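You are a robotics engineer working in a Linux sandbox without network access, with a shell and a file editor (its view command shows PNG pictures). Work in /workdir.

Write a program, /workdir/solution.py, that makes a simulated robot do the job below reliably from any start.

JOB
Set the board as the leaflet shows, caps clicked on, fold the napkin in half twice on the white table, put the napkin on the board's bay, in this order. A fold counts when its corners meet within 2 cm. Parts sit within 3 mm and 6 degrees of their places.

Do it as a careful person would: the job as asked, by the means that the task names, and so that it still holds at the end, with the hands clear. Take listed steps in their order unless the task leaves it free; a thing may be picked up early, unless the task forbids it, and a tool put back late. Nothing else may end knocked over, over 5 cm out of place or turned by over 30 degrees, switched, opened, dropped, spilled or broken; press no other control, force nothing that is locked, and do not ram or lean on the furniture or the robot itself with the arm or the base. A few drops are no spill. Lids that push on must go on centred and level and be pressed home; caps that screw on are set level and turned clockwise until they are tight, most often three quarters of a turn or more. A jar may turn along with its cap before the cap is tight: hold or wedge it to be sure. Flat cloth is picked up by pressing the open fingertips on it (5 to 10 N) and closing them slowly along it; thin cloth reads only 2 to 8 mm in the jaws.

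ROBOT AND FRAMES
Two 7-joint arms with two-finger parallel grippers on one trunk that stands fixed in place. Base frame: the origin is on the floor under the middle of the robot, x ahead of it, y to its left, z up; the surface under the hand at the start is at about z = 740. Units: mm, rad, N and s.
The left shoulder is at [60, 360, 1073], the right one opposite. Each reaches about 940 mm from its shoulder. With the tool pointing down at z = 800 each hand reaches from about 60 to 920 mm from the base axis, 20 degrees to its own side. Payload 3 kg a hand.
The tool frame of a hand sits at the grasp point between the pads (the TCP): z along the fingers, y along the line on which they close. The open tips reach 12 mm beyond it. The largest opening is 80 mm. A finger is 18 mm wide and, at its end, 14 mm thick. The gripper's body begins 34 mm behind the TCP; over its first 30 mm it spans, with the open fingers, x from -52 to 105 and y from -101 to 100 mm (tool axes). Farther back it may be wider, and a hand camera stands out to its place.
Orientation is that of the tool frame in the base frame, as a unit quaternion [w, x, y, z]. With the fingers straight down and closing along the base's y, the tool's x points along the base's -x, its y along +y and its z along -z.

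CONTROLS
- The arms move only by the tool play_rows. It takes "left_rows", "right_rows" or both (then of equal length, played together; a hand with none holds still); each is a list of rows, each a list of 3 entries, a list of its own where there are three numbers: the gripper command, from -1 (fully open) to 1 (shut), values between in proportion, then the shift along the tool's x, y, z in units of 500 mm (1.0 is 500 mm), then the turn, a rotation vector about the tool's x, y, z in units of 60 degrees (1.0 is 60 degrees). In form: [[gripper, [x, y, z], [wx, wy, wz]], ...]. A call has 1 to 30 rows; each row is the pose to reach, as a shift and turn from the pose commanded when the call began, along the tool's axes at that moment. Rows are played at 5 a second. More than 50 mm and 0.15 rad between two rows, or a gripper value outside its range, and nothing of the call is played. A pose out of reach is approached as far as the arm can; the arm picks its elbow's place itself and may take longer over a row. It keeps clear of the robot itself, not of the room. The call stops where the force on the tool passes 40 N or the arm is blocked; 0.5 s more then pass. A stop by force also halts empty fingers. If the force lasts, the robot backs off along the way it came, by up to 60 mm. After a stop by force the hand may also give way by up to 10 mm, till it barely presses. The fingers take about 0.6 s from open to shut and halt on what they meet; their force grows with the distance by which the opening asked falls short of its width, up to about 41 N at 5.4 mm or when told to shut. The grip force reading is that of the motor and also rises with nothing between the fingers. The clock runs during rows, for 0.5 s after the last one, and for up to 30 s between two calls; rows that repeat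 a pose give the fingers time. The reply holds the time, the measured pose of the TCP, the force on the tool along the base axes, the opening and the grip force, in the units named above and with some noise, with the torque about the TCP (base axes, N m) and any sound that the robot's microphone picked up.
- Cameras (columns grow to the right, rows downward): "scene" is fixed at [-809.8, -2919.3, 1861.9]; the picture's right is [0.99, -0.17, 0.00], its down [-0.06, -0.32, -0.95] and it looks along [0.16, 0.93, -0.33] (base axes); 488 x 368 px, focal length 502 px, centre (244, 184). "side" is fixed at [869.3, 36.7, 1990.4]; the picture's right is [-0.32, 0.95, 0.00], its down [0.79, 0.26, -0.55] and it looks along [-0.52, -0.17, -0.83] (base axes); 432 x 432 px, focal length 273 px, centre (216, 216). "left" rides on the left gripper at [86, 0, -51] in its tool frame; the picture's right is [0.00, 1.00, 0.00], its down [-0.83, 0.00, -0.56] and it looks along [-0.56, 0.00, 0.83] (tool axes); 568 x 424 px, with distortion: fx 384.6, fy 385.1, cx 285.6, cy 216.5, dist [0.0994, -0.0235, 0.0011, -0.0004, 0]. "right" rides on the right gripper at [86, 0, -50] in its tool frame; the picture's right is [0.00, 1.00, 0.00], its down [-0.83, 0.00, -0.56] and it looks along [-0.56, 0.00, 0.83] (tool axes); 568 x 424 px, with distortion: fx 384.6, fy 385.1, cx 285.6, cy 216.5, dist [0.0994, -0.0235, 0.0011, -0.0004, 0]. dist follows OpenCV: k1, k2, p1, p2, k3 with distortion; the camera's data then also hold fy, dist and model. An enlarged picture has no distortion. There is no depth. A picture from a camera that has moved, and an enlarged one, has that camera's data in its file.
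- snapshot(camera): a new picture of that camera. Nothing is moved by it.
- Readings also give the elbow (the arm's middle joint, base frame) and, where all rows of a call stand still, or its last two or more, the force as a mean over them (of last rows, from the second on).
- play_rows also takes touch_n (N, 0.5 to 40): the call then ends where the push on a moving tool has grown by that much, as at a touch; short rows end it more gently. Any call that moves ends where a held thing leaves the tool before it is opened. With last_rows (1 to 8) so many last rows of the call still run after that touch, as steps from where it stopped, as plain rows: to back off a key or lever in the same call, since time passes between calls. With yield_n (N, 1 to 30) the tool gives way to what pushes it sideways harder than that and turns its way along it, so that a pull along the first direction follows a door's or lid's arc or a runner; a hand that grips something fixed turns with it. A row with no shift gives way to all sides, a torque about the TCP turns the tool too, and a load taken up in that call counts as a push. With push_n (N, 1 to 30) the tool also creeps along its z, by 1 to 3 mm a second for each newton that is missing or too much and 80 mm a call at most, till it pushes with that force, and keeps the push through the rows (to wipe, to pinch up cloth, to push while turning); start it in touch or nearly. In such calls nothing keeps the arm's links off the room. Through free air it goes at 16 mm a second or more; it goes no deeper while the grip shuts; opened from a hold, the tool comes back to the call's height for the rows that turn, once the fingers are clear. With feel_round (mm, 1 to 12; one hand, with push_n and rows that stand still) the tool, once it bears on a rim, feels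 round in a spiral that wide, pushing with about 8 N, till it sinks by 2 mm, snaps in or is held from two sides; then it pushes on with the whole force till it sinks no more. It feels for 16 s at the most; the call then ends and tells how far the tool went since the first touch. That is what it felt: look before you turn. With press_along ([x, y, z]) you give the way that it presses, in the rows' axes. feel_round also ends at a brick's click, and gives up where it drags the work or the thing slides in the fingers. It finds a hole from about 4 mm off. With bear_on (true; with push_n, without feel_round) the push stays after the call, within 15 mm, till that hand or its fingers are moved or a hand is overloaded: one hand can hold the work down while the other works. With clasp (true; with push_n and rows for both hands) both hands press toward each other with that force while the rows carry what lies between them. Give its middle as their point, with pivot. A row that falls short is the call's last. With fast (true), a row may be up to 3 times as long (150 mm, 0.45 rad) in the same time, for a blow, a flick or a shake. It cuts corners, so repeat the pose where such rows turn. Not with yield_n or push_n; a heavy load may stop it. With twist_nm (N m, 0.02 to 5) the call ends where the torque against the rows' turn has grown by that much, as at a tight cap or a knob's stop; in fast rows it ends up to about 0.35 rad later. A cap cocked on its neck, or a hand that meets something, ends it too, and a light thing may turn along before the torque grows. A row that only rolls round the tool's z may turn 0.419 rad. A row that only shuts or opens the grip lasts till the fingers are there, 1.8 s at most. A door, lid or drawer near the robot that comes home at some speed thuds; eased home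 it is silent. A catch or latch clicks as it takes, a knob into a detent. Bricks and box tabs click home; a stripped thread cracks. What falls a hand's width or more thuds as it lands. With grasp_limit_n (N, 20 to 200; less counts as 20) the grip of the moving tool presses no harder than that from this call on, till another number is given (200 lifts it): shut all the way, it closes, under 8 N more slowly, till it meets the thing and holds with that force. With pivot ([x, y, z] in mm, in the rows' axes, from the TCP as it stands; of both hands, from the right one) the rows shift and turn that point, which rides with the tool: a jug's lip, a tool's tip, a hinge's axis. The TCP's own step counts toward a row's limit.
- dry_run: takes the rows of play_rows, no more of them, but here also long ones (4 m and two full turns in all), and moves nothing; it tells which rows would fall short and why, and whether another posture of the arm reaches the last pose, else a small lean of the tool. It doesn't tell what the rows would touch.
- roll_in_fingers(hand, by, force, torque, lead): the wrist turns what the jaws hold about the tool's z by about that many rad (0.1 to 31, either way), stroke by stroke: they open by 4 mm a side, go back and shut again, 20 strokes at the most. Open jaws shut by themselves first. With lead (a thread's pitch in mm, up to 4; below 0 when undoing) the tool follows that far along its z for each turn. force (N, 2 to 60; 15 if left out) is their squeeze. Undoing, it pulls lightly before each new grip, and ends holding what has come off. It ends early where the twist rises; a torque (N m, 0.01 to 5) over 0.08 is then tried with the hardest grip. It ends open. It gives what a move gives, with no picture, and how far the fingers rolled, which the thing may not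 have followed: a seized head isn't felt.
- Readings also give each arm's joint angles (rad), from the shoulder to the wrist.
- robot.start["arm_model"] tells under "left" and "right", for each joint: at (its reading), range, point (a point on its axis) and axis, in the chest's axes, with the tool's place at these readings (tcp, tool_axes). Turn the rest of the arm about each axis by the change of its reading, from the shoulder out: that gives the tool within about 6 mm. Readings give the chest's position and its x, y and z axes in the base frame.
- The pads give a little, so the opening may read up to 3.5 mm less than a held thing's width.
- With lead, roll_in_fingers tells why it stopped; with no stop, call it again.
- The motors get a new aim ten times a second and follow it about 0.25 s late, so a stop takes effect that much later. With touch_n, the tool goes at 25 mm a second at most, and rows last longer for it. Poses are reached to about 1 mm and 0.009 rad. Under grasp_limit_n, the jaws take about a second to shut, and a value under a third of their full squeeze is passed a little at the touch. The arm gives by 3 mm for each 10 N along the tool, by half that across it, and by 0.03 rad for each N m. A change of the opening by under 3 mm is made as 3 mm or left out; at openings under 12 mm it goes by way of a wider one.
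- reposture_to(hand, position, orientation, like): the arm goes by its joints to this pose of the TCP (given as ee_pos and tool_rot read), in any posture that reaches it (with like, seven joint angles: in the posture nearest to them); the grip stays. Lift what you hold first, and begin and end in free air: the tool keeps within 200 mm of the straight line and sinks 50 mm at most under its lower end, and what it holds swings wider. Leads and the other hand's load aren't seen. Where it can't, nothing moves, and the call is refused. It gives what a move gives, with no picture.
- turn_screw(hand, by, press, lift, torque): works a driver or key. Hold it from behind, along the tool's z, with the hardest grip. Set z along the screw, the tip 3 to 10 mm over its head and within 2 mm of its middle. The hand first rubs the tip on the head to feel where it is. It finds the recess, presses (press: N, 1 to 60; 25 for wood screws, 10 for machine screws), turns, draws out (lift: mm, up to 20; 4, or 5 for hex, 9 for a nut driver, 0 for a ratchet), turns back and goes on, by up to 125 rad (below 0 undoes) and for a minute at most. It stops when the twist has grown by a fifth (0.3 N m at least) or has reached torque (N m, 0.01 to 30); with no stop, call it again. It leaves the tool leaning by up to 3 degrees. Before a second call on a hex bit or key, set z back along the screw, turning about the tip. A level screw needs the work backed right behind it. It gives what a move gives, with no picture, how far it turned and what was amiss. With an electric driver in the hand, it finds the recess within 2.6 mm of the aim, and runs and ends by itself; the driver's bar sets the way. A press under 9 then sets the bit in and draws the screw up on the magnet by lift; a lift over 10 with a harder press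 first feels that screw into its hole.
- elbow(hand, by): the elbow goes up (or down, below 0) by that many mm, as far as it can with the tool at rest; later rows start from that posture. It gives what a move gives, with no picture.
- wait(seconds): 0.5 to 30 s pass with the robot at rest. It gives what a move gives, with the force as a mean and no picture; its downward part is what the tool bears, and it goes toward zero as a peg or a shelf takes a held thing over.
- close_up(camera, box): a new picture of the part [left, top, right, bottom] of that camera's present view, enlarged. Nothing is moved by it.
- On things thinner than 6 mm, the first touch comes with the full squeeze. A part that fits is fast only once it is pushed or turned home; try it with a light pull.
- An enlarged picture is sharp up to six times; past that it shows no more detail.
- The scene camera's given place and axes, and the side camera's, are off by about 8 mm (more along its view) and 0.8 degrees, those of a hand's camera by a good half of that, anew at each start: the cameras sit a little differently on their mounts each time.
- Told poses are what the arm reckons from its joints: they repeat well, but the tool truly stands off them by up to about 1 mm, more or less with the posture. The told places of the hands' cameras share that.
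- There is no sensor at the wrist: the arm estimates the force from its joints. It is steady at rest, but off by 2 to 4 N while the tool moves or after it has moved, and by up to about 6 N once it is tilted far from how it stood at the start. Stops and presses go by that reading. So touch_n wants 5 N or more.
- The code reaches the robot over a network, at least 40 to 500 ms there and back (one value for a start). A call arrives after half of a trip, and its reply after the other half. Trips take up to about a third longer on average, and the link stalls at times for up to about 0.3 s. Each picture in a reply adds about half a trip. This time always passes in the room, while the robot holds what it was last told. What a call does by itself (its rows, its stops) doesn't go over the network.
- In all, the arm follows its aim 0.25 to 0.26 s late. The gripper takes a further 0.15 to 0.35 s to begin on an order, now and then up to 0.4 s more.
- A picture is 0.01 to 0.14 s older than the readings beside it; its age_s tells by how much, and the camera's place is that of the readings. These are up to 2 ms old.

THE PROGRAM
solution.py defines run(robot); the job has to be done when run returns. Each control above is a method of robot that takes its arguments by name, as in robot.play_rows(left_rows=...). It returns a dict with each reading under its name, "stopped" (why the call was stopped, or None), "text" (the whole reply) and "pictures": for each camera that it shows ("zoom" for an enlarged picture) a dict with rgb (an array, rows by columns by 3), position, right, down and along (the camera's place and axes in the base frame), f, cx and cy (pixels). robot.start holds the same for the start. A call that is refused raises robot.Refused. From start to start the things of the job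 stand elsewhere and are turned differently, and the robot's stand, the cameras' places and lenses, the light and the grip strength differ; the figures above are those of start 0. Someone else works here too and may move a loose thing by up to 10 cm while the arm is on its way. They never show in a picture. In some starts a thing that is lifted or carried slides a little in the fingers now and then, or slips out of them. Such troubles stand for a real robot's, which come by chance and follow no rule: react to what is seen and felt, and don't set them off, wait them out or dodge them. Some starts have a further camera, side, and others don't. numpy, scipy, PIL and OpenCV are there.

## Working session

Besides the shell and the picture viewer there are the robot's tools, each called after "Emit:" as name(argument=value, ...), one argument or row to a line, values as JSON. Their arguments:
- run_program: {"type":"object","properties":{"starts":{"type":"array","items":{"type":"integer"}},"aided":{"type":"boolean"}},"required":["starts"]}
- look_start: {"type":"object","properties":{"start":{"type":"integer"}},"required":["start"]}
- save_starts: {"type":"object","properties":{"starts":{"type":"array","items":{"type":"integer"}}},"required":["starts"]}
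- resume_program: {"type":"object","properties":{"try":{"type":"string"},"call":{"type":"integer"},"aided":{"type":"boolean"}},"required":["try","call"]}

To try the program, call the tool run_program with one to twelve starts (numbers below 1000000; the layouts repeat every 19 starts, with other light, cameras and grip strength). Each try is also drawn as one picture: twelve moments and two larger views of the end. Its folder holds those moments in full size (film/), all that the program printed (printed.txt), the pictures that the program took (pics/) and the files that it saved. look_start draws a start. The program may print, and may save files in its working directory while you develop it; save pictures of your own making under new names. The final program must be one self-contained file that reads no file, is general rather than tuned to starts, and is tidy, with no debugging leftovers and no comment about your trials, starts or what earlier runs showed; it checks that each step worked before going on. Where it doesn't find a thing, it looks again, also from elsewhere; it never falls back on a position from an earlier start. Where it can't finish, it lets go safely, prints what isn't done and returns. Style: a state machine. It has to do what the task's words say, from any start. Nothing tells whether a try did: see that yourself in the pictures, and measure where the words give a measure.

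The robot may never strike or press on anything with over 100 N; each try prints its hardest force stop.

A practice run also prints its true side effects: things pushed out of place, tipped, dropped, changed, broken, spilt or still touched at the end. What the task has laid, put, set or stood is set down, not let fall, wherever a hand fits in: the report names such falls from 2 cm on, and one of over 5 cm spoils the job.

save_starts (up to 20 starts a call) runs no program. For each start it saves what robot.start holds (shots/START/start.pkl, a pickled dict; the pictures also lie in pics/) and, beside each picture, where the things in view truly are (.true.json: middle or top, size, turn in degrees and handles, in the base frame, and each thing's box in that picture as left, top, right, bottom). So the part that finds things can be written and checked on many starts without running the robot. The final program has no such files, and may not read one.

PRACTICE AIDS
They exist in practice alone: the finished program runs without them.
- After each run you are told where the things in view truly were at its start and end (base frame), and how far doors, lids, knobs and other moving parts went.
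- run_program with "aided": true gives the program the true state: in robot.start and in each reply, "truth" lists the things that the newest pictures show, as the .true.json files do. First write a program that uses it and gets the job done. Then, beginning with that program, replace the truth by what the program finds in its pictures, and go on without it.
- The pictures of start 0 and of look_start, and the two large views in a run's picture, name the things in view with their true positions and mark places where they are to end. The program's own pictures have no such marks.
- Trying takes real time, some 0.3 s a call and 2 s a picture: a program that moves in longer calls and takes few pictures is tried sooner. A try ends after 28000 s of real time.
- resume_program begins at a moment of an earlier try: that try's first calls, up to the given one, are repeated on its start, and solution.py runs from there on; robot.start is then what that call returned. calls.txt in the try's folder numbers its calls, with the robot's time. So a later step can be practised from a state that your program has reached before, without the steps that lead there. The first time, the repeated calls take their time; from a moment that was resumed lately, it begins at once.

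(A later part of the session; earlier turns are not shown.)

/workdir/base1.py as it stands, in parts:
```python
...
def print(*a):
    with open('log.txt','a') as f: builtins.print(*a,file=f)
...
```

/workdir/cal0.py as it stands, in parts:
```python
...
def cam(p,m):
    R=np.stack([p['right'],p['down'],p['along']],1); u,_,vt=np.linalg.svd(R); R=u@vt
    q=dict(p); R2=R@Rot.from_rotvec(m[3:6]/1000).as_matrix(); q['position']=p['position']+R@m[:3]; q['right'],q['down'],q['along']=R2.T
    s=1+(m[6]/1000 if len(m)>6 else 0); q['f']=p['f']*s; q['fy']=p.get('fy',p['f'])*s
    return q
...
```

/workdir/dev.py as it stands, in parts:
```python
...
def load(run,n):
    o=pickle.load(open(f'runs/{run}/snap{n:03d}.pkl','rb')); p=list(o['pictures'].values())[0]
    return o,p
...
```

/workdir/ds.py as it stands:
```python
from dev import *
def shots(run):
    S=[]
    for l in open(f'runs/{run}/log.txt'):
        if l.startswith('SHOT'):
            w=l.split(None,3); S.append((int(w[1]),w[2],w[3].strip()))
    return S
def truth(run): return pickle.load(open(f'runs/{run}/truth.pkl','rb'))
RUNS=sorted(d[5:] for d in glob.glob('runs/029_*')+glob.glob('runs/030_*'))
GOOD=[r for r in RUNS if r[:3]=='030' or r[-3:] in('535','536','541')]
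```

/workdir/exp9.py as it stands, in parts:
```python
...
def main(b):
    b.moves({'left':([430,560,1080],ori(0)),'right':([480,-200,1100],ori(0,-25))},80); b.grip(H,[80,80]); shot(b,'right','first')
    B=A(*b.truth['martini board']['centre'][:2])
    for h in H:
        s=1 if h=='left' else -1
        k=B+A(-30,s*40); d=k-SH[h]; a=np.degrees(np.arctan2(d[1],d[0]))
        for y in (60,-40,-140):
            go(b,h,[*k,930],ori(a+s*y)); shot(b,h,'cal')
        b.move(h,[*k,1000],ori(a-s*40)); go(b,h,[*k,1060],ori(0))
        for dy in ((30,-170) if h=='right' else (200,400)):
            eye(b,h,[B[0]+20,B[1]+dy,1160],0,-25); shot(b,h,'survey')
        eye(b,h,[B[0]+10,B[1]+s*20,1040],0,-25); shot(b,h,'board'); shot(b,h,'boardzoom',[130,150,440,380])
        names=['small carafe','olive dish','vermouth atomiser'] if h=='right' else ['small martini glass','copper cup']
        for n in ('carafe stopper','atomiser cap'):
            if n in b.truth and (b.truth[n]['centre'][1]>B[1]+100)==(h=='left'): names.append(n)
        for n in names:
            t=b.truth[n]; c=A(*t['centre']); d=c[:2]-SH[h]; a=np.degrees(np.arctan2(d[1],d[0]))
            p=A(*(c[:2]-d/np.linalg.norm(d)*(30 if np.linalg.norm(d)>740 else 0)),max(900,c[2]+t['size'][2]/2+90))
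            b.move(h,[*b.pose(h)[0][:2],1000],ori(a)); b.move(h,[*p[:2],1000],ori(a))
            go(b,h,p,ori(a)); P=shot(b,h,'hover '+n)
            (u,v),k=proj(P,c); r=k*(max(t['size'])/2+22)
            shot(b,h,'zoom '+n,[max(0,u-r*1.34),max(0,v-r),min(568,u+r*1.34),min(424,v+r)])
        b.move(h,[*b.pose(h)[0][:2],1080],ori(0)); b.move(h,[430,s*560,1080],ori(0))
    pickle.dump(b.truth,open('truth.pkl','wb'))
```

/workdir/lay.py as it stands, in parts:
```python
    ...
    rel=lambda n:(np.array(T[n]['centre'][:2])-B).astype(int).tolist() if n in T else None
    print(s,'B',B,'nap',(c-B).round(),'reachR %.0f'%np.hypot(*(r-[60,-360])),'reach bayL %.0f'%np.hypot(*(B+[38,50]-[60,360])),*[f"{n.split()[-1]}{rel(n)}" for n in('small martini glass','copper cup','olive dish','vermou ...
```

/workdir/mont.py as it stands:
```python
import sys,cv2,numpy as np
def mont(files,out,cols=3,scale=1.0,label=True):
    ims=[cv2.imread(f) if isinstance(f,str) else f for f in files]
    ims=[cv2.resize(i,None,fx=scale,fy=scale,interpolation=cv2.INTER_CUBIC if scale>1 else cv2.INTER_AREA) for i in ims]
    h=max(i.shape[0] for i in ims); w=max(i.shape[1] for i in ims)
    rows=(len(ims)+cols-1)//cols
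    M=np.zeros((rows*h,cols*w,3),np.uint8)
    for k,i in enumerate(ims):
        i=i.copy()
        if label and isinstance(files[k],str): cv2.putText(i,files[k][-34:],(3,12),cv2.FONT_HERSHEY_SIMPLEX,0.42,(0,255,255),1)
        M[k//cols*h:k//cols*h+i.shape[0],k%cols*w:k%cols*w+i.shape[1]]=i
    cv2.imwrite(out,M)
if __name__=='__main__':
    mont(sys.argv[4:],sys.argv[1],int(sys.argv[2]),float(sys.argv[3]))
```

View /workdir/v/a.png

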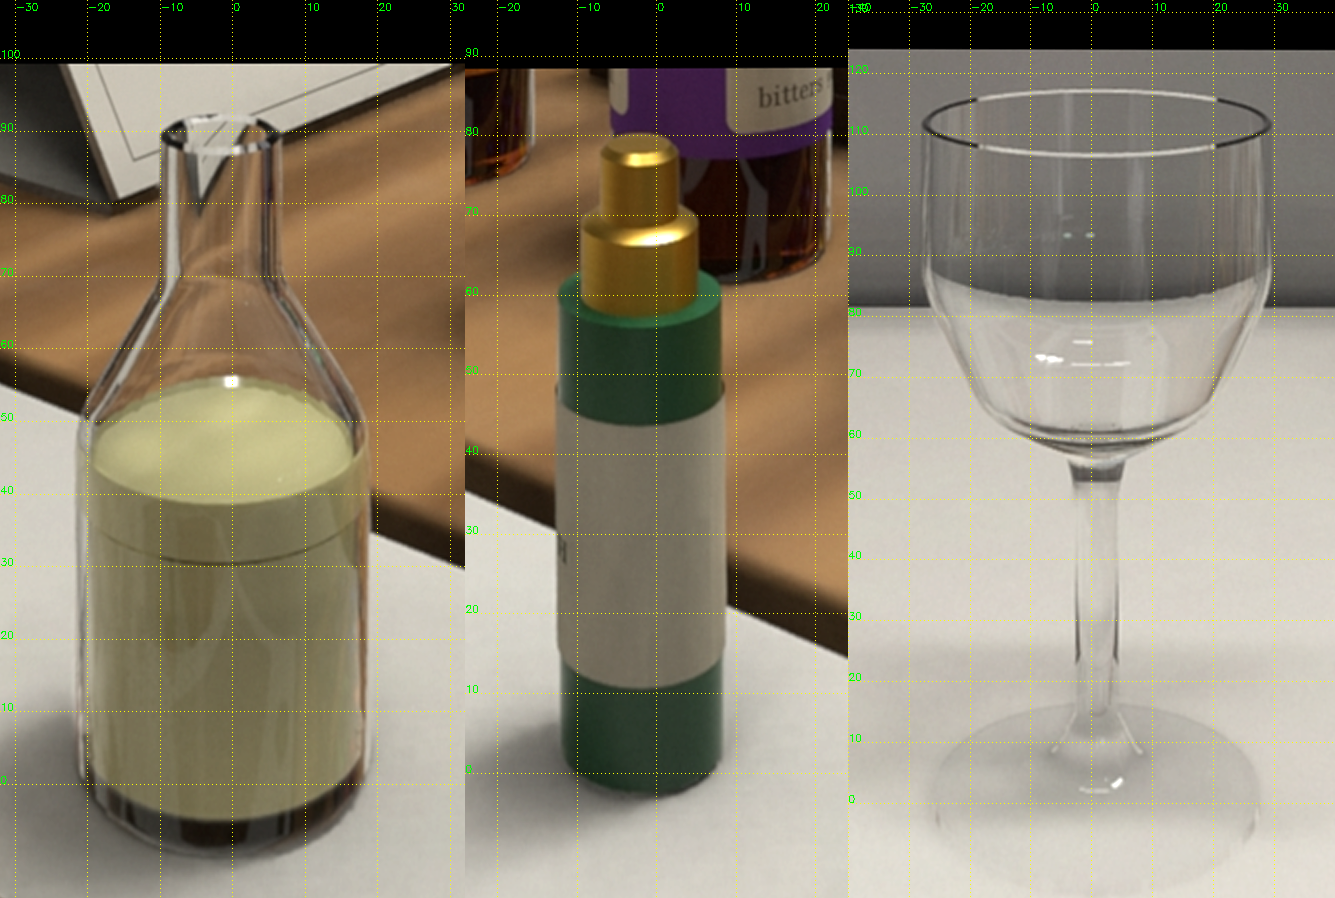

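View /workdir/v/b.png

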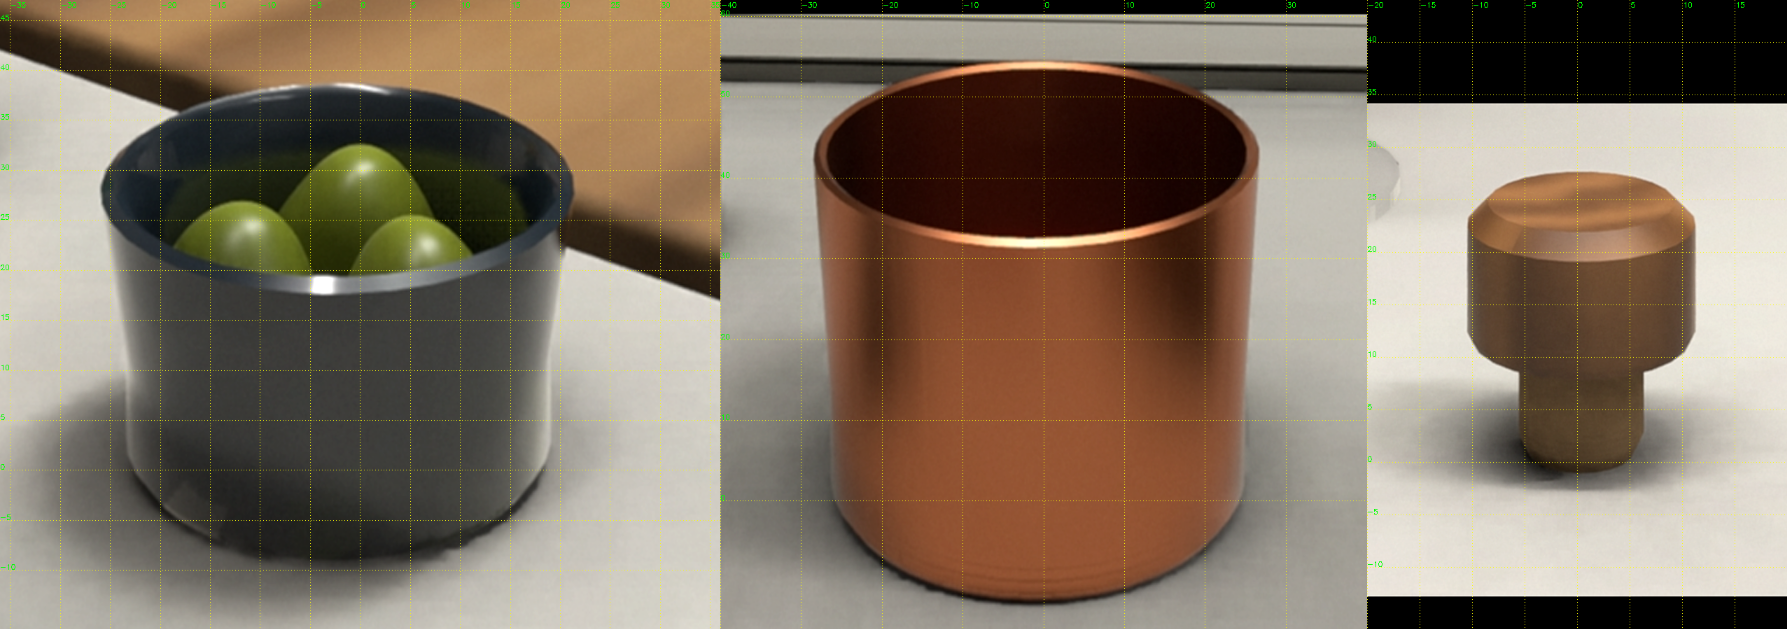

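```bash
cd /workdir
cat > src/00_head.py <<'E'
"""Set a martini board as its leaflet shows, fold a napkin twice and lay it in the board's bay.

Lengths are in mm and angles in degrees, in the robot's base frame unless said otherwise.
"""
from dataclasses import dataclass

import cv2
import numpy as np
from scipy.optimize import least_squares, minimize
from scipy.spatial.transform import Rotation

TABLE = 740.0
UP = np.array([0.0, 0.0, 1.0])


def vec(*values):
    return np.array(values, float)


def norm(v):
    return np.linalg.norm(v, axis=-1)


def unit(v):
    return v / np.maximum(norm(v), 1e-9)[..., None]


def turn(axis, degrees):
    return Rotation.from_euler(axis, degrees, degrees=True).as_matrix()


def heading(v):
    return float(np.degrees(np.arctan2(v[1], v[0])))


def level(degrees):
    """The level unit vector with that heading."""
    return turn("z", degrees)[:, 0]


def grid(*axes):
    return np.stack(np.meshgrid(*axes, indexing="ij"), -1).reshape(-1, len(axes))


def span(reach, step):
    return np.arange(-reach, reach + step / 2, step)


class Failed(Exception):
    """A step did not work."""


E
cat > src/20_view.py <<'E'
# ---------------------------------------------------------------- pictures

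class View:
    """A hand camera's picture, with the camera's mounting error taken out.

    mount: shift along the camera's axes (mm), turn about them (mrad), focal error (per mille).
    """

    def __init__(self, picture, mount):
        self.picture = picture
        self.rgb = picture["rgb"].astype(np.float32)
        self.height, self.width = self.rgb.shape[:2]
        u, _, vt = np.linalg.svd(np.stack([picture[k] for k in ("right", "down", "along")], 1))
        self.told_axes = u @ vt
        self.remount(mount)
        self.slopes = {}

    def remount(self, mount):
        p = self.picture
        self.eye = p["position"] + self.told_axes @ mount[:3]
        self.axes = self.told_axes @ Rotation.from_rotvec(mount[3:6] / 1000).as_matrix()
        self.focal = vec(p["f"], p.get("fy", p["f"])) * (1 + mount[6] / 1000)

    def project(self, points):
        local = (points - self.eye) @ self.axes
        depth = np.maximum(local[..., 2], 1.0)
        x, y = local[..., 0] / depth, local[..., 1] / depth
        if "dist" in self.picture:
            k1, k2, p1, p2, k3 = self.picture["dist"]
            rr = np.minimum(x * x + y * y, 2.0)
            k = 1 + rr * (k1 + rr * (k2 + rr * k3))
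            x, y = (x * k + 2 * p1 * x * y + p2 * (rr + 2 * x * x),
                    y * k + p1 * (rr + 2 * y * y) + 2 * p2 * x * y)
        return np.stack([x, y], -1) * self.focal + vec(self.picture["cx"], self.picture["cy"])

    def shows(self, pixels):
        """Which pixels lie inside the picture and clear of the open fingers."""
        u, v = pixels[..., 0], pixels[..., 1]
        inside = (u > 3) & (u < self.width - 4) & (v > 3) & (v < self.height - 4)
        x = (u - self.picture["cx"]) / self.focal[0]
        y = (v - self.picture["cy"]) / self.focal[1]
        return inside & ~((y > 0.27) & (abs(x) > 0.27))

    def scale(self, point):
        """Pixels per mm at a point."""
        return self.focal[0] / max((point - self.eye) @ self.axes[:, 2], 1.0)

    def box(self, points, margin):
        """The part of the picture that holds the points, with a margin in mm."""
        pixels = self.project(points)
        pad = margin * self.scale(points.mean(0))
        low, high = pixels.min(0) - pad, pixels.max(0) + pad
        size = vec(self.width, self.height)
        half = size * np.clip(((high - low) / size).max(), 1 / 6, 1) / 2
        middle = np.clip((low + high) / 2, half, size - half)
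        return [int(round(v)) for v in (*(middle - half), *(middle + half))]

    def normals(self, points, tangents):
        """Where points of a curve fall in the picture, and the curve's normals there."""
        pixels = self.project(points)
        along = unit(self.project(points + 0.2 * tangents) - pixels)
        return pixels, np.stack([along[..., 1], -along[..., 0]], -1)

    def edge_strength(self, points, tangents, blur):
        """How clear an edge runs along each point of a curve (0 to 1), and which points are in view."""
        blur = round(max(blur, 0.8), 1)
        if blur not in self.slopes:
            soft = cv2.GaussianBlur(np.log(self.rgb + 30), (0, 0), blur)
            self.slopes[blur] = [cv2.Sobel(soft, cv2.CV_32F, *d, scale=blur / 8) for d in ((1, 0), (0, 1))]
        pixels, normals = self.normals(points, tangents)
        du, dv = (sample(s, pixels) for s in self.slopes[blur])
        across = norm(du * normals[..., :1] + dv * normals[..., 1:])
        along = norm(du * normals[..., 1:] - dv * normals[..., :1])
        clear = np.maximum(across - along, 0)
        seen = self.shows(pixels)
        return seen * clear / (clear + 0.1), seen

    def flat(self, image, xs, ys, z):
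        """An image of this view laid on the level plane z (rows along x), and where it is valid."""
        pixels = self.project(grid(xs, ys, [z]).reshape(len(xs), len(ys), 3))
        return sample(image, pixels), self.shows(pixels)


def sample(image, pixels):
    """The image's values at pixels given in an array of any shape."""
    flat = pixels.reshape(-1, 2).astype(np.float32)
    rows = np.resize(flat, (-(-len(flat) // 1024), 1024, 2))
    values = cv2.remap(image, rows, None, cv2.INTER_LINEAR, borderMode=cv2.BORDER_REPLICATE)
    return values.reshape(-1, *image.shape[2:])[:len(flat)].reshape(pixels.shape[:-1] + image.shape[2:])


E
cat > src/30_board.py <<'E'
# ---------------------------------------------------------------- the board

BOARD_HALF = vec(167.5, 105.0)
BOARD_TOP = TABLE + 22
BAY = (-160.0, 30.4, 97.4)
BAY_MIDDLE = vec(-65.0, 0.0)
BAY_FLOOR = TABLE + 13
RECESS_FLOOR = TABLE + 14
RECESSES = {"cup": (125.0, -62.0, 27.0), "glass": (125.0, 65.0, 28.0),
            "dish": (66.0, 5.0, 22.6), "atomiser": (58.0, -74.0, 11.3)}


def on_board(board, x, y, z=BOARD_TOP):
    """A point given in the axes of the board, whose pose is (x, y, heading)."""
    return vec(board[0], board[1], z) + turn("z", board[2]) @ vec(x, y, 0)


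def board_edges(board, eye):
    """Points and tangents of the board's edges in its own axes, and which are on its outline."""
    a, b = BOARD_HALF
    eye = turn("z", -board[2]) @ (eye - vec(board[0], board[1], 0))
    outer = [(a, -b), (a, b), (-a, b), (-a, -b)]
    inner = [(BAY[1], -BAY[2]), (BAY[1], BAY[2]), (BAY[0], BAY[2]), (BAY[0], -BAY[2])]
    side_shows = [eye[0] > a, eye[1] > b, eye[0] < -a, eye[1] < -b]
    points, tangents = [], []
    steps = np.linspace(0.03, 0.97, 40)[:, None]
    for corners in (outer, inner):
        for i in range(4):
            z = TABLE + 0.5 if corners is outer and side_shows[i] else BOARD_TOP
            start, end = vec(*corners[i], z), vec(*corners[(i + 1) % 4], z)
            points.append(start + steps * (end - start))
            tangents.append(np.tile(unit(end - start), (len(steps), 1)))
    angles = np.linspace(0, 2 * np.pi, 40, endpoint=False)
    outward = np.stack([np.cos(angles), np.sin(angles), 0 * angles], 1)
    for x, y, radius in RECESSES.values():
        points.append(vec(x, y, BOARD_TOP) + radius * outward)
        tangents.append(np.cross(UP, outward))
    points = np.concatenate(points)
    return points, np.concatenate(tangents), np.arange(len(points)) < 4 * len(steps)


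def to_base(board, points):
    return points @ turn("z", board[2]).T + vec(board[0], board[1], 0)


def search_board(views):
    """The rough pose of a dark oblong of the board's size on a light ground, and how well it shows."""
    step = 4.0
    xs, ys = np.arange(50, 1150, step), np.arange(-800, 800, step)
    total, count = 0.0, 0.0
    for view in views:
        shade, valid = view.flat(np.log(view.rgb[..., 1] + 10), xs, ys, BOARD_TOP - 4)
        total, count = total + shade * valid, count + valid
    known = np.float32(count > 0)
    shade = np.float32(total / np.maximum(count, 1))
    offsets = grid(span(220, step), span(220, step))
    side = len(span(220, step))
    best = (-1.0, None)
    for angle in span(30, 3):
        local = offsets @ turn("z", angle)[:2, :2]
        contrasts = []
        for axis, sign in ((0, 1), (0, -1), (1, 1), (1, -1)):
            out = sign * local[:, axis] - BOARD_HALF[axis]
            beside = abs(local[:, 1 - axis]) < BOARD_HALF[1 - axis]
            means = []
            for band in ((out > 3) & (out < 16), (out < -3) & (out > -16)):
                kernel = np.float32(band & beside).reshape(side, side) / (band & beside).sum()
                seen = cv2.filter2D(known, -1, kernel)
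                means.append(np.where(seen > 0.4, cv2.filter2D(shade, -1, kernel) / np.maximum(seen, 0.4), np.nan))
            contrasts.append(np.tanh(np.nan_to_num(means[0] - means[1])))
        score = np.mean(contrasts, 0)
        i, j = np.unravel_index(score.argmax(), score.shape)
        if score[i, j] > best[0]:
            best = (float(score[i, j]), vec(xs[i], ys[j], angle))
    return best[1], best[0]


def rising_edges(view, points, tangents, reach):
    """For each point of the board's edges: the strongest dark-to-light step outward, within reach."""
    pixels, normals = view.normals(points, tangents)
    outward = view.project(points + 0.2 * np.cross(tangents, UP)) - pixels
    normals = normals * np.sign((normals * outward).sum(1))[:, None]
    offsets = span(np.ceil(reach) + 1, 0.5)
    lines = pixels[:, None] + normals[:, None] * offsets[:, None]
    sideways = np.stack([-normals[:, 1], normals[:, 0]], 1)[:, None]
    grey = cv2.GaussianBlur(view.rgb.mean(2), (0, 0), 0.7)
    values = np.mean([sample(grey, lines + k * sideways) for k in span(2, 1)], 0)
    rise = values[:, 2:] - values[:, :-2]
    rows, peak = np.arange(len(rise)), rise[:, 1:-1].argmax(1) + 1
    before, top, after = (rise[rows, peak + k] for k in (-1, 0, 1))
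    shift = offsets[peak + 1] + 0.25 * (before - after) / np.minimum(before - 2 * top + after, -1e-6)
    good = view.shows(pixels) & (top >= before) & (top >= after) & (top > 0.08 * values.mean(1) + 1)
    return (pixels + normals * shift[:, None])[good], normals[good], good


def fit_board(views, board, mount=None, reaches=(14, 6, 3, 1.5, 1)):
    """Fit the board's pose to its edges, and with a first guess of it the camera's mount too.

    Returns the pose, the mount and the share of the edge points in view that fit.
    """
    guess = np.r_[board, [] if mount is None else mount]
    start = guess.copy()
    slack = vec(100, 100, 30, 40, 40, 60, 80, 80, 80, 60)[:len(guess)]
    share = 0.0
    for reach in reaches:
        matches, in_view = [], 0
        for view in views:
            points, tangents, outline = board_edges(guess, view.eye)
            if reach > 4:
                points, tangents = points[outline], tangents[outline]
            placed = to_base(guess, points)
            pixels_per_mm = view.focal[0] / (view.eye[2] - BOARD_TOP)
            found, normals, good = rising_edges(
                view, placed, tangents @ turn("z", guess[2]).T, max(2, reach * pixels_per_mm))
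            matches.append((view, points[good], found, normals, pixels_per_mm))
            in_view += view.shows(view.project(placed)).sum()

        def misses(values):
            out = []
            for view, points, found, normals, pixels_per_mm in matches:
                if mount is not None:
                    view.remount(values[3:])
                out.append(((view.project(to_base(values, points)) - found) * normals).sum(1) / pixels_per_mm)
            return np.concatenate(out + [(values - start) / slack])

        guess = least_squares(misses, guess, loss="cauchy", f_scale=max(0.2, reach / 8)).x
        share = (abs(misses(guess)[:-len(guess)]) < 0.7).sum() / max(in_view, 30)
    return guess[:3], guess[3:], share


E
cat > t_cal.py <<'E'
from ds import *
import time
exec(open('src/00_head.py').read()+open('src/20_view.py').read()+open('src/30_board.py').read())
np.set_printoptions(suppress=True,precision=2,linewidth=200)
M={}
for run in RUNS:
    B=np.array(truth(run)['martini board']['centre'][:2]); t0=time.time()
    b0,sc=search_board([View(load(run,1)[1],np.zeros(7))]); print(run[-3:],'search',b0-[*B,0],'%.2f %.1fs'%(sc,time.time()-t0),end=' ')
    for h in('right','left'):
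        V=[View(load(run,n)[1],np.zeros(7)) for n,hh,t in shots(run) if hh==h and t in('cal','survey','board')][:6 if run in GOOD or h=='right' else 4]
        b,m,sh=fit_board(V,b0,np.zeros(7)); M[run,h]=(b,m)
        print(h[0],(b-[*B,0]).round(1),m.round(0).astype(int),'%.2f'%sh,end=' ')
    print()
pickle.dump(M,open('mounts.pkl','wb'))
E
time python t_cal.py
```

```text
532 search [7. 8. 0.] 0.65 1.5s r [ 1.7 -0.   0.1] [-3  0  1  3 -4 -2  3] 0.89 l [-1.9 -2.6 -4.1] [  4   3  -5  -3 -43  65   0] 0.91 
533 search [1. 2. 0.] 0.48 1.5s r [-0.8  0.1  0. ] [ 1 -2  1  0 -2 -3  2] 0.91 l [-4.1 -2.4 -4.8] [ 11  -2  10 -11 -49  63  -4] 0.92 
534 search [ 5. -2.  0.] 0.44 1.5s r [-1.2  1.3  0.1] [ 2 -7  1  3  2 -6 -3] 0.89 l [1.7 2.9 2.9] [ -4   4  -8  -5  27 -40  -1] 0.92 
535 search [-67.   0.   0.] 0.41 1.5s r [-78.4  -0.5  -0.1] [-2 -1 -2 -2  2 -4  2] 0.24 l [-77.1  -1.    0.3] [ 4  2 -5 -2 10  1  5] 0.20 
536 search [-1. -2.  0.] 0.48 1.5s r [0.8 0.8 0. ] [ 1 -3 -3 -1  0  7 -1] 0.92 l [ 0.4  0.2 -0.1] [-1  2  7  2  0  8 -2] 0.88 
537 search [-7.  0.  0.] 0.58 1.4s r [-0.6  0.4  0.1] [-2  3 -6  8  5 -2  0] 0.93 l [-5.8 -2.1 -6.9] [ 12   2 -12 -12 -73 111   1] 0.87 
538 search [-3.  2.  0.] 0.63 1.4s r [-0.   0.8  0. ] [ 0  1 -2 -4  1  0  3] 0.89 l [0.4 0.3 0.3] [-4  3 -9 -1  7  1 -2] 0.91 
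539 search [1. 2. 0.] 0.66 1.4s r [ 0.4 -0.9  0.1] [ 3 -3 -6 -4 -5 -2  1] 0.93 l [5.1 4.1 7.2] [ -12    3   -7   -2   75 -104   -5] 0.91 
540 search [-1.  0.  0.] 0.48 1.4s r [1.4 0.4 0. ] [ 1  0 11  1  2  5  3] 0.88 l [1.5 0.5 0.7] [-3 -3 -1  9  3 -2  7] 0.93 
541 search [-5.  2.  0.] 0.48 1.4s r [0.4 2.3 0. ] [ 1 -2  7 -8  1 -7 -2] 0.90 l [-0.4  0.2 -0.2] [ 1 -3  6  6 -1 -8 -4] 0.77 
542 search [-5.  0.  0.] 0.49 1.4s r [-1.6  0.1  0.1] [-1  1 -5  1  0  4  3] 0.90 l [-1.2  0.9 -0.1] [ 1  1 -2  3  1  1  1] 0.88 
543 search [ 3. -4.  0.] 0.64 1.4s r [-0.2  1.3  0.2] [ 0 -1 -4  3  8  0 -4] 0.88 l [0.1 0.8 0.2] [-1  3 -6 -5 -3  6 -5] 0.80 
544 search [ -3. -10.   0.] 0.47 1.4s r [-0.7 -0.2  0.1] [ 2  6 -6  9  0  6  0] 0.90 l [-0.6  0.3  0.2] [ 0  3 -4 -1  4  4 -1] 0.91 
545 search [-7. -2.  0.] 0.61 1.5s r [ 1.  -1.2 -0. ] [ -2   3 -14  -2  11   9   4] 0.86 l [ 0.3 -0.9 -0.1] [ 2  0  5 -7  2  6  1] 0.89 
546 search [-7. -6.  0.] 0.51 1.4s r [ 0.6 -0.3  0. ] [ 2  2 -2  5  6  6 -4] 0.88 l [-0.3 -0.4  0.2] [ 3 -1 11  6  5 -3 -9] 0.89 
547 search [-9.  8.  0.] 0.48 1.4s r [-0.5  0.4  0.2] [-4  4  1 -5 -9 -7  4] 0.89 l [ 0.3  0.6 -0.2] [ -2   6   6   3 -10   9  -8] 0.81 
548 search [-7.  0.  0.] 0.60 1.3s r [ 0.8 -0.4  0. ] [ 1  4  3 -9 -4  5  7] 0.83 l [ 1.3 -0.3  0.1] [-2  0 -4  8  1 -1 -7] 0.86 
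549 search [7. 6. 0.] 0.64 1.3s r [1.8 0.7 0.1] [-1  0 -2  8  1  4 -1] 0.88 l [1.  0.2 0. ] [ 0  0 -8  2  5 -1 -4] 0.88 
550 search [3. 0. 0.] 0.50 1.3s r [1. 1. 0.] [ 0 -1 -6  1 -5 -8  1] 0.89 l [ 0.8  0.3 -0. ] [-3  2 10 -3 -2  1 -3] 0.88 
558 search [ 1. -2.  0.] 0.65 1.4s r [ 1.  -0.2 -0. ] [-1  3  0  2 11  4  5] 0.87 l [ 1.8 -0.6  0.1] [ -5   5  16   1   2 -11  -9] 0.83 
real	0m40.256s
user	0m48.708s
sys	0m0.171s
```

```bash
cd /workdir; cat > t_col.py <<'E'
from ds import *
exec(open('src/00_head.py').read()+open('src/20_view.py').read()+open('src/30_board.py').read())
np.set_printoptions(suppress=True,precision=2,linewidth=200)
M=pickle.load(open('mounts.pkl','rb'))
def white(run,h):
    b,m=M[run,h]; C=[]
    for n,hh,t in shots(run):
        if hh==h and t=='cal':
            v=View(load(run,n)[1],m); P,T,o=board_edges(b,v.eye); P=P[o]+14*np.cross(T[o],UP); px=v.project(to_base(b,P)); C.append(sample(v.rgb,px)[v.shows(px)])
    C=np.concatenate(C); return np.median(C[C[:,1]>=np.median(C[:,1])],0)
D={'cup':('copper cup',42,0,24),'olive':('olive dish',20,0,11),'dishrim':('olive dish',27,20,23),'liquid':('small carafe',44.5,0,16),'stopper':('carafe stopper',24,0,8),'cap':('atomiser cap',24,0,8),'button':('vermouth atomiser',77,0,4),'green':('vermouth atomiser',56,9,10),'board':('martini board',22,0,60),'napkin':('napkin',2,0,60),'holder':('small holder',12,0,12),'glass':('small martini glass',112,0,24)}
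S={k:[] for k in D}; W=[]
for run in RUNS:
    T=truth(run)
    for h in ('right','left'):
        if run not in GOOD and h=='left' or run[-3:]=='535': continue
        w=white(run,h); W.append(w)
        for n,hh,t in shots(run):
            if hh!=h or not(t=='survey' or t[:5]=='hover'): continue
            v=View(load(run,n)[1],M[run,h][1]); hsv=cv2.cvtColor(np.float32(cv2.GaussianBlur(v.rgb,(0,0),1)/w),cv2.COLOR_RGB2HSV); hsv[...,0]=(hsv[...,0]+60)%360-60
            for k,(name,z,r0,r1) in D.items():
                if name not in T: continue
                g=grid(span(r1,r1/8),span(r1,r1/8),[0]); g=g[(norm(g)>=r0)&(norm(g)<=r1)]+[*T[name]['centre'][:2],740+z]; px=v.project(g)
                if v.shows(px).all() and (g[0]-v.eye)@UP<-0.75*norm(g[0]-v.eye): S[k].append(np.percentile(sample(hsv,px),[15,50,85],0))
print(np.min(W,0),np.max(W,0),np.array(W)[:6])
for k,s in S.items():
    s=np.array(s); print(k,len(s),*[f"{c}: {np.percentile(s[:,0,i],8):.2f} {np.percentile(s[:,1,i],[2,50,98])} {np.percentile(s[:,2,i],92):.2f} |" for i,c in enumerate('HSV')])
E
python t_col.py
```

```text
[133.65 122.81 113.03] [208.41 204.41 203.56] [[133.65 122.81 113.03]
 [195.06 165.28 146.99]
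 [202.36 187.78 176.85]
 [181.47 174.38 168.23]
 [162.19 155.69 146.72]
 [183.78 179.52 175.33]]
cup 36 H: 6.51 [11.2 15.3 20.4] 18.94 | S: 0.60 [0.57 0.91 0.95] 0.98 | V: 0.22 [0.31 0.4  1.23] 0.97 |
olive 56 H: 66.19 [67.14 68.32 69.72] 70.86 | S: 0.45 [0.62 0.74 0.81] 0.87 | V: 0.16 [0.27 0.34 0.47] 0.63 |
dishrim 55 H: 70.95 [ 90.9  142.22 183.22] 206.11 | S: 0.05 [0.1  0.16 0.23] 0.59 | V: 0.09 [0.11 0.19 0.26] 0.40 |
liquid 53 H: 50.32 [52.84 55.2  61.19] 57.86 | S: 0.20 [0.14 0.26 0.28] 0.28 | V: 0.64 [0.73 0.84 1.1 ] 1.04 |
stopper 52 H: 21.23 [21.82 24.74 25.95] 26.62 | S: 0.35 [0.36 0.49 0.53] 0.53 | V: 0.43 [0.45 0.61 0.81] 0.83 |
cap 52 H: 39.32 [39.85 41.26 71.52] 63.44 | S: 0.33 [0.33 0.65 0.74] 0.74 | V: 0.44 [0.42 0.74 1.56] 1.50 |
button 45 H: 37.95 [39.04 40.48 65.76] 64.42 | S: 0.24 [0.22 0.67 0.77] 0.77 | V: 0.35 [0.35 0.53 1.48] 1.45 |
green 48 H: 39.17 [107.   124.4  139.32] 142.82 | S: 0.07 [0.15 0.36 0.55] 0.72 | V: 0.27 [0.32 0.42 0.7 ] 0.85 |
board 50 H: 13.13 [15.59 18.88 20.69] 22.09 | S: 0.14 [0.19 0.23 0.3 ] 0.34 | V: 0.43 [0.48 0.58 0.7 ] 0.74 |
napkin 22 H: -6.97 [-6.68 -5.99 -5.11] -4.87 | S: 0.61 [0.61 0.63 0.64] 0.65 | V: 0.52 [0.49 0.6  0.64] 0.65 |
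holder 57 H: 217.95 [223.64 231.84 260.82] 254.83 | S: 0.04 [0.05 0.08 0.1 ] 0.11 | V: 0.24 [0.23 0.3  0.34] 0.34 |
glass 18 H: -19.09 [  9.91  37.42 222.35] 254.13 | S: 0.00 [0.01 0.01 0.03] 0.03 | V: 0.59 [0.63 0.78 0.9 ] 0.92 |
```

```bash
cd /workdir; grep -h "out of reach" runs/030*/log.txt | cut -c1-220 | sort | uniq | head -8; cat > src/40_parts.py <<'E'
# ---------------------------------------------------------------- the parts

# Colours after white balance: ranges of hue, saturation and value.
COLOURS = {
    "copper": [((3, 22), (0.54, 1), (0.04, 2))],
    "olive": [((62, 78), (0.42, 1), (0.08, 0.9))],
    "liquid": [((47, 66), (0.12, 0.36), (0.5, 1.3))],
    "green": [((110, 165), (0.25, 1), (0.08, 0.9))],
    "gold": [((34, 50), (0.5, 1), (0.12, 2)), ((36, 85), (0.15, 1), (1.1, 2.5))],
    "wood": [((17, 32), (0.3, 0.68), (0.15, 1.05))],
    "black": [((-60, 300), (0, 0.22), (0, 0.4))],
    "red": [((-25, 2), (0.25, 1), (0.06, 1.2))],
}


@dataclass
class Part:
    """A solid of revolution, measured from the middle of its foot."""
    name: str
    profile: list       # (radius, height) up its outside
    rings: list         # (radius, height) of the circles that show as edges
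    patches: list       # (colour, height, radius) of discs that show that colour from above
    grip_height: float
    seat: str           # the recess over which it belongs
    seat_z: float       # height of its foot when it is home
    depth: float        # how far it sinks into its seat
    clear: bool = False
    clicks: bool = False

    @property
    def height(self):
        return self.profile[-1][1]

    @property
    def radius(self):
        return max(r for r, _ in self.profile)

    def radius_at(self, height):
        radii, heights = np.transpose(self.profile)
        return np.interp(height, heights, radii, left=0, right=0)


# In the leaflet's order.
PARTS = [
    Part("cup", [(26, 0), (28, 42)], [(26, 0.3), (28, 42), (26.6, 42)],
         [("copper", 42, 24)], 31, "cup", RECESS_FLOOR, 8),
    Part("carafe", [(20.3, 0), (20.3, 47), (8.5, 67), (8.5, 88)], [(18.4, 44.5), (8.4, 88), (6.4, 88)],
         [("liquid", 44.5, 16)], 78, "cup", RECESS_FLOOR + 2, 40, clear=True),
    Part("stopper", [(5, 0), (6, 2), (6, 12), (11, 12.1), (11, 22), (9, 24)], [(11, 12.1), (11, 22), (9, 24)],
         [("wood", 23, 9)], 21, "cup", RECESS_FLOOR + 78, 12, clicks=True),
    Part("glass", [(27, 0), (27, 2), (3.5, 8), (3.5, 55), (19, 65), (29, 87), (29, 112)],
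         [(29, 111.5), (27.6, 112)], [], 98, "glass", RECESS_FLOOR, 8, clear=True),
    Part("dish", [(21.6, 0), (21.6, 6), (24, 26.5)], [(24, 26.5), (21.6, 0.3)],
         [("olive", 20, 13)], 24, "dish", RECESS_FLOOR, 8),
    Part("atomiser", [(10.3, 0), (10.3, 58), (7.5, 58.1), (7.5, 67), (5, 67.1), (5, 77)],
         [(10.3, 0.3), (10.3, 15), (10.3, 47), (10.3, 58), (7.5, 58.1), (7.5, 66.5), (5, 76.5)],
         [("gold", 70, 4), ("green", 54, 10)], 49, "atomiser", RECESS_FLOOR, 8),
    Part("cap", [(10.4, 0), (10.4, 23), (9.4, 24)], [(10.4, 0.3), (10.4, 23), (9.4, 24)],
         [("gold", 22, 9)], 19, "atomiser", RECESS_FLOOR + 58, 19, clicks=True),
]


def colour_mask(view, white, colour):
    hsv = cv2.cvtColor(np.float32(cv2.GaussianBlur(view.rgb, (0, 0), 0.8) / white), cv2.COLOR_RGB2HSV)
    hsv[..., 0] = (hsv[..., 0] + 60) % 360 - 60
    masks = [cv2.inRange(hsv, *map(tuple, np.float64(ranges).T)) for ranges in COLOURS[colour]]
    return np.float32(np.any(masks, 0))


def table_colour(views, board):
    """The colour in which a camera shows the white table round the board."""
    colours = []
    for view in views:
        points, tangents, outline = board_edges(board, view.eye)
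        pixels = view.project(to_base(board, (points + 14 * np.cross(tangents, UP))[outline]))
        colours.append(sample(view.rgb, pixels)[view.shows(pixels)])
    colours = np.concatenate(colours)
    return np.median(colours[colours[:, 1] >= np.median(colours[:, 1])], 0)


def contour(part, foot, axis, eye):
    """Points and tangents of the part's edges and outline as seen from eye, relative to its foot."""
    rise = (eye - foot) @ axis
    flat = eye - foot - rise * axis
    front = unit(flat + vec(1e-6, 2e-6, 0))
    side = np.cross(axis, front)
    points, tangents = [], []
    for radius, height in part.rings:
        angles = np.linspace(0, 2 * np.pi, int(20 + 1.5 * radius), endpoint=False)[:, None]
        outward = np.cos(angles) * front + np.sin(angles) * side
        points.append(radius * outward + height * axis)
        tangents.append(np.cross(axis, outward))
    for (r0, h0), (r1, h1) in zip(part.profile, part.profile[1:]):
        cosine = (r0 + (r1 - r0) / (h1 - h0) * (rise - h0)) / max(norm(flat), 1e-6)
        count = int((h1 - h0) * norm(flat) / norm(eye - foot) / (5 if part.clear else 2))
        if abs(cosine) < 0.9 and count:
            for sign in (-1, 1):
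                outward = cosine * front + sign * np.sqrt(1 - cosine ** 2) * side
                start, end = r0 * outward + h0 * axis, r1 * outward + h1 * axis
                points.append(start + (np.arange(count)[:, None] + 0.5) / count * (end - start))
                tangents.append(np.tile(unit(end - start), (count, 1)))
    points, tangents = np.concatenate(points), np.concatenate(tangents)
    if part.clear:
        return points, tangents
    rays = points[:, None] + unit(eye - foot - points)[:, None] * np.geomspace(1, 80, 24)[:, None]
    heights = rays @ axis
    hidden = (norm(rays - heights[..., None] * axis) < part.radius_at(heights) - 0.3).any(1)
    return points[~hidden], tangents[~hidden]


def match(view, part, foot, axis, shifts, blur):
    """How well the part's contour matches the picture for each shift of it; blur is in mm."""
    points, tangents = contour(part, foot, axis, view.eye)
    pixels_per_mm = view.scale(foot + axis * part.height / 2)
    strength, seen = view.edge_strength(foot + shifts[:, None] + points, tangents, blur * pixels_per_mm)
    return strength.sum(1) / np.maximum(seen.sum(1), 0.6 * len(points))


def fit_place(view, part, foot, axis=UP, reach=6.0, finest=0.1):
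    """Slide the part's contour over the table to where it matches best. Returns the foot and the match."""
    while True:
        step = reach / 6
        shifts = grid(span(reach, step), span(reach, step), [0])
        scores = match(view, part, foot, axis, shifts, max(0.6 * step, 0.2))
        foot = foot + shifts[scores.argmax()]
        if step <= finest:
            return foot, float(scores.max())
        reach = 1.8 * step


def disc(radius, step):
    offsets = grid(span(np.ceil(radius / step) * step, step), span(np.ceil(radius / step) * step, step))
    inside = np.float32(norm(offsets) <= radius)
    side = int(np.sqrt(len(inside)))
    return inside.reshape(side, side) / inside.sum()


def likeness(view, white, part, xs, ys, z):
    """For each place on a grid: how much a part standing there at height z agrees with the picture's colours."""
    step = xs[1] - xs[0]
    if not part.patches:
        radius, height = np.mean(part.rings, 0)
        shade = np.log(view.rgb[..., 1] + 10)
        width = 2 * int(max(2, 1.5 * view.focal[0] / (view.eye[2] - z - height))) + 1
        lines = cv2.morphologyEx(shade, cv2.MORPH_BLACKHAT, np.ones((width, width)))
        lines, valid = view.flat(cv2.dilate(np.tanh(5 * lines), np.ones((3, 3))), xs, ys, z + height)
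        angles = np.linspace(0, 2 * np.pi, 200)
        half = int(radius / step) + 2
        ring = np.zeros((2 * half + 1, 2 * half + 1), np.float32)
        ring[tuple(np.int32(np.round(half + radius / step * vec(np.cos(angles), np.sin(angles)))))] = 1
        lines = lines * valid
        return cv2.filter2D(lines, -1, ring / ring.sum()) - cv2.filter2D(lines, -1, disc(radius + 10, step))
    score = 1.0
    for colour, height, radius in part.patches:
        mask, valid = view.flat(colour_mask(view, white, colour), xs, ys, z + height)
        mask = mask * valid
        share = cv2.filter2D(mask, -1, disc(radius, step))
        around = cv2.filter2D(mask, -1, disc(2 * part.radius + 20, step))
        score = score * np.maximum(share - around, 0)
    return score ** (1 / len(part.patches))


def sightings(view, white, part, xs, ys, z=TABLE):
    """Likely places of a standing part in one picture, as (score, foot)."""
    scores = cv2.GaussianBlur(np.float32(likeness(view, white, part, xs, ys, z)), (0, 0), 0.7)
    peaks = np.argwhere((scores == cv2.dilate(scores, np.ones((13, 13)))) & (scores > 0.12))
    found = []
    for i, j in sorted(peaks, key=lambda p: -scores[tuple(p)])[:5]:
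        foot, fit = fit_place(view, part, vec(xs[i], ys[j], z), reach=9.0, finest=0.5)
        found.append((float(scores[i, j]) * fit, foot))
    return found


E
cat > vl.py <<'E'
from ds import *
import time
for f in ('00_head','20_view','30_board','40_parts'): exec(open(f'src/{f}.py').read())
np.set_printoptions(suppress=True,precision=2,linewidth=200)
M=pickle.load(open('mounts.pkl','rb'))
FULL={'cup':'copper cup','carafe':'small carafe','stopper':'carafe stopper','glass':'small martini glass','dish':'olive dish','atomiser':'vermouth atomiser','cap':'atomiser cap'}
def views(run,h,f): return [(n,t,View(load(run,n)[1],M[run,h][1])) for n,hh,t in shots(run) if hh==h and f(t)]
CASES=[(r,h) for r in RUNS for h in('right','left') if (r in GOOD or h=='right') and r[-3:]!='535']
def draw(v,P,k=1,col=(0,255,0)):
    im=cv2.resize(v.picture['rgb'][...,::-1].copy(),None,fx=k,fy=k,interpolation=cv2.INTER_CUBIC)
    for u in (v.project(P)+0.5)*k-0.5: cv2.circle(im,tuple(np.int32(np.round(u))),1,col,-1)
    return im
E
cat > t_fit.py <<'E'
from vl import *
from mont import mont
E={p.name:[] for p in PARTS}; ims={p.name:[] for p in PARTS}
for run,h in CASES:
    T=truth(run); B=vec(*T['martini board']['centre'][:2]); b=M[run,h][0]
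    for p in PARTS:
        V=views(run,h,lambda t:t.endswith(FULL[p.name]))
        if not V or T[FULL[p.name]]['centre'][2]==750: continue
        c=T[FULL[p.name]]; z=c['foot_top_z'][0]; f0=vec(*c['centre'][:2],z); out=[]
        for n,t,v in V:
            f,s=fit_place(v,p,f0+[3,-2,0]); d=f[:2]-f0[:2]; u=unit((f0-v.eye)[:2]); out+=[d@u,np.cross(u,d),s]
        E[p.name].append(out+list(d-(b[:2]-B))); ims[p.name].append(draw(v,f+contour(p,f,UP,v.eye)[0]))
for k,e in E.items(): e=np.array(e); print(k,len(e),'mean',e.mean(0),'std',e.std(0),'min score',e[:,[2,5]].min(0),'zoom-hover',(e[:,3:5]-e[:,:2]).std(0))
mont([i[20:400,90:480] for k in ims for i in (ims[k][1],ims[k][5])],'v/a.png',5,1)
E
time python t_fit.py
```

```text
     > left hand out of reach, approached as far as the arm can: row 1 (row 1: the arm is stretched; short by 10.0 mm and 0.0 rad)
     > left hand out of reach, approached as far as the arm can: row 1 (row 1: the arm is stretched; short by 9.0 mm and 0.035 rad)
     > left hand out of reach, approached as far as the arm can: row 5 (row 5: the arm is stretched; short by 34.0 mm and 0.07 rad)
     > left hand out of reach, approached as far as the arm can: row 5 (row 5: the arm is stretched; short by 7.0 mm and 0.0 rad)
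     > left hand out of reach, approached as far as the arm can: row 5 (row 5: the arm is stretched; short by 9.0 mm and 0.0 rad)
     > left hand out of reach, approached as far as the arm can: row 6 (row 6: the arm is stretched; short by 12.0 mm and 0.0 rad)
     > left hand out of reach, approached as far as the arm can: row 7 (row 7: the arm is stretched; short by 39.0 mm and 0.0 rad)
     > left hand out of reach, approached as far as the arm can: row 8 (row 8: the arm is stretched; short by 12.0 mm and 0.0 rad)
cup 12 mean [ 0.61  0.11  0.54  0.6   0.21  0.51  0.29 -0.15] std [0.87 0.42 0.02 0.9  0.42 0.03 0.35 0.27] min score [0.5  0.48] zoom-hover [0.13 0.07]
carafe 19 mean [ 0.81  0.06  0.53  0.68  0.12  0.53  0.37 -0.17] std [1.04 0.79 0.03 0.98 0.79 0.03 0.41 0.32] min score [0.46 0.46] zoom-hover [0.18 0.14]
stopper 13 mean [ 0.55  0.01  0.44  0.53  0.2   0.45  0.31 -0.24] std [0.73 0.62 0.05 0.71 0.57 0.04 0.34 0.44] min score [0.35 0.4 ] zoom-hover [0.1  0.08]
glass 12 mean [ 1.09 -0.08  0.73  1.09  0.    0.77  0.76 -0.28] std [0.92 0.45 0.05 0.94 0.43 0.03 0.38 0.47] min score [0.65 0.72] zoom-hover [0.07 0.06]
dish 19 mean [0.89 0.28 0.55 1.   0.4  0.61 0.71 0.12] std [0.94 0.87 0.02 0.9  0.85 0.03 0.34 0.36] min score [0.5  0.55] zoom-hover [0.11 0.12]
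atomiser 19 mean [0.38 0.28 0.48 0.58 0.39 0.41 0.28 0.08] std [0.99 0.69 0.02 1.02 0.68 0.02 0.48 0.45] min score [0.43 0.37] zoom-hover [0.17 0.07]
cap 12 mean [0.54 0.23 0.52 0.56 0.25 0.52 0.28 0.03] std [0.8  0.57 0.05 0.84 0.6  0.04 0.36 0.32] min score [0.46 0.47] zoom-hover [0.13 0.16]/workdir/t_fit.py:11: DeprecationWarning: Arrays of 2-dimensional vectors are deprecated. Use arrays of 3-dimensional vectors instead. (deprecated in NumPy 2.0)
  f,s=fit_place(v,p,f0+[3,-2,0]); d=f[:2]-f0[:2]; u=unit((f0-v.eye)[:2]); out+=[d@u,np.cross(u,d),s]

real	0m5.021s
user	0m4.767s
sys	0m0.322s
```

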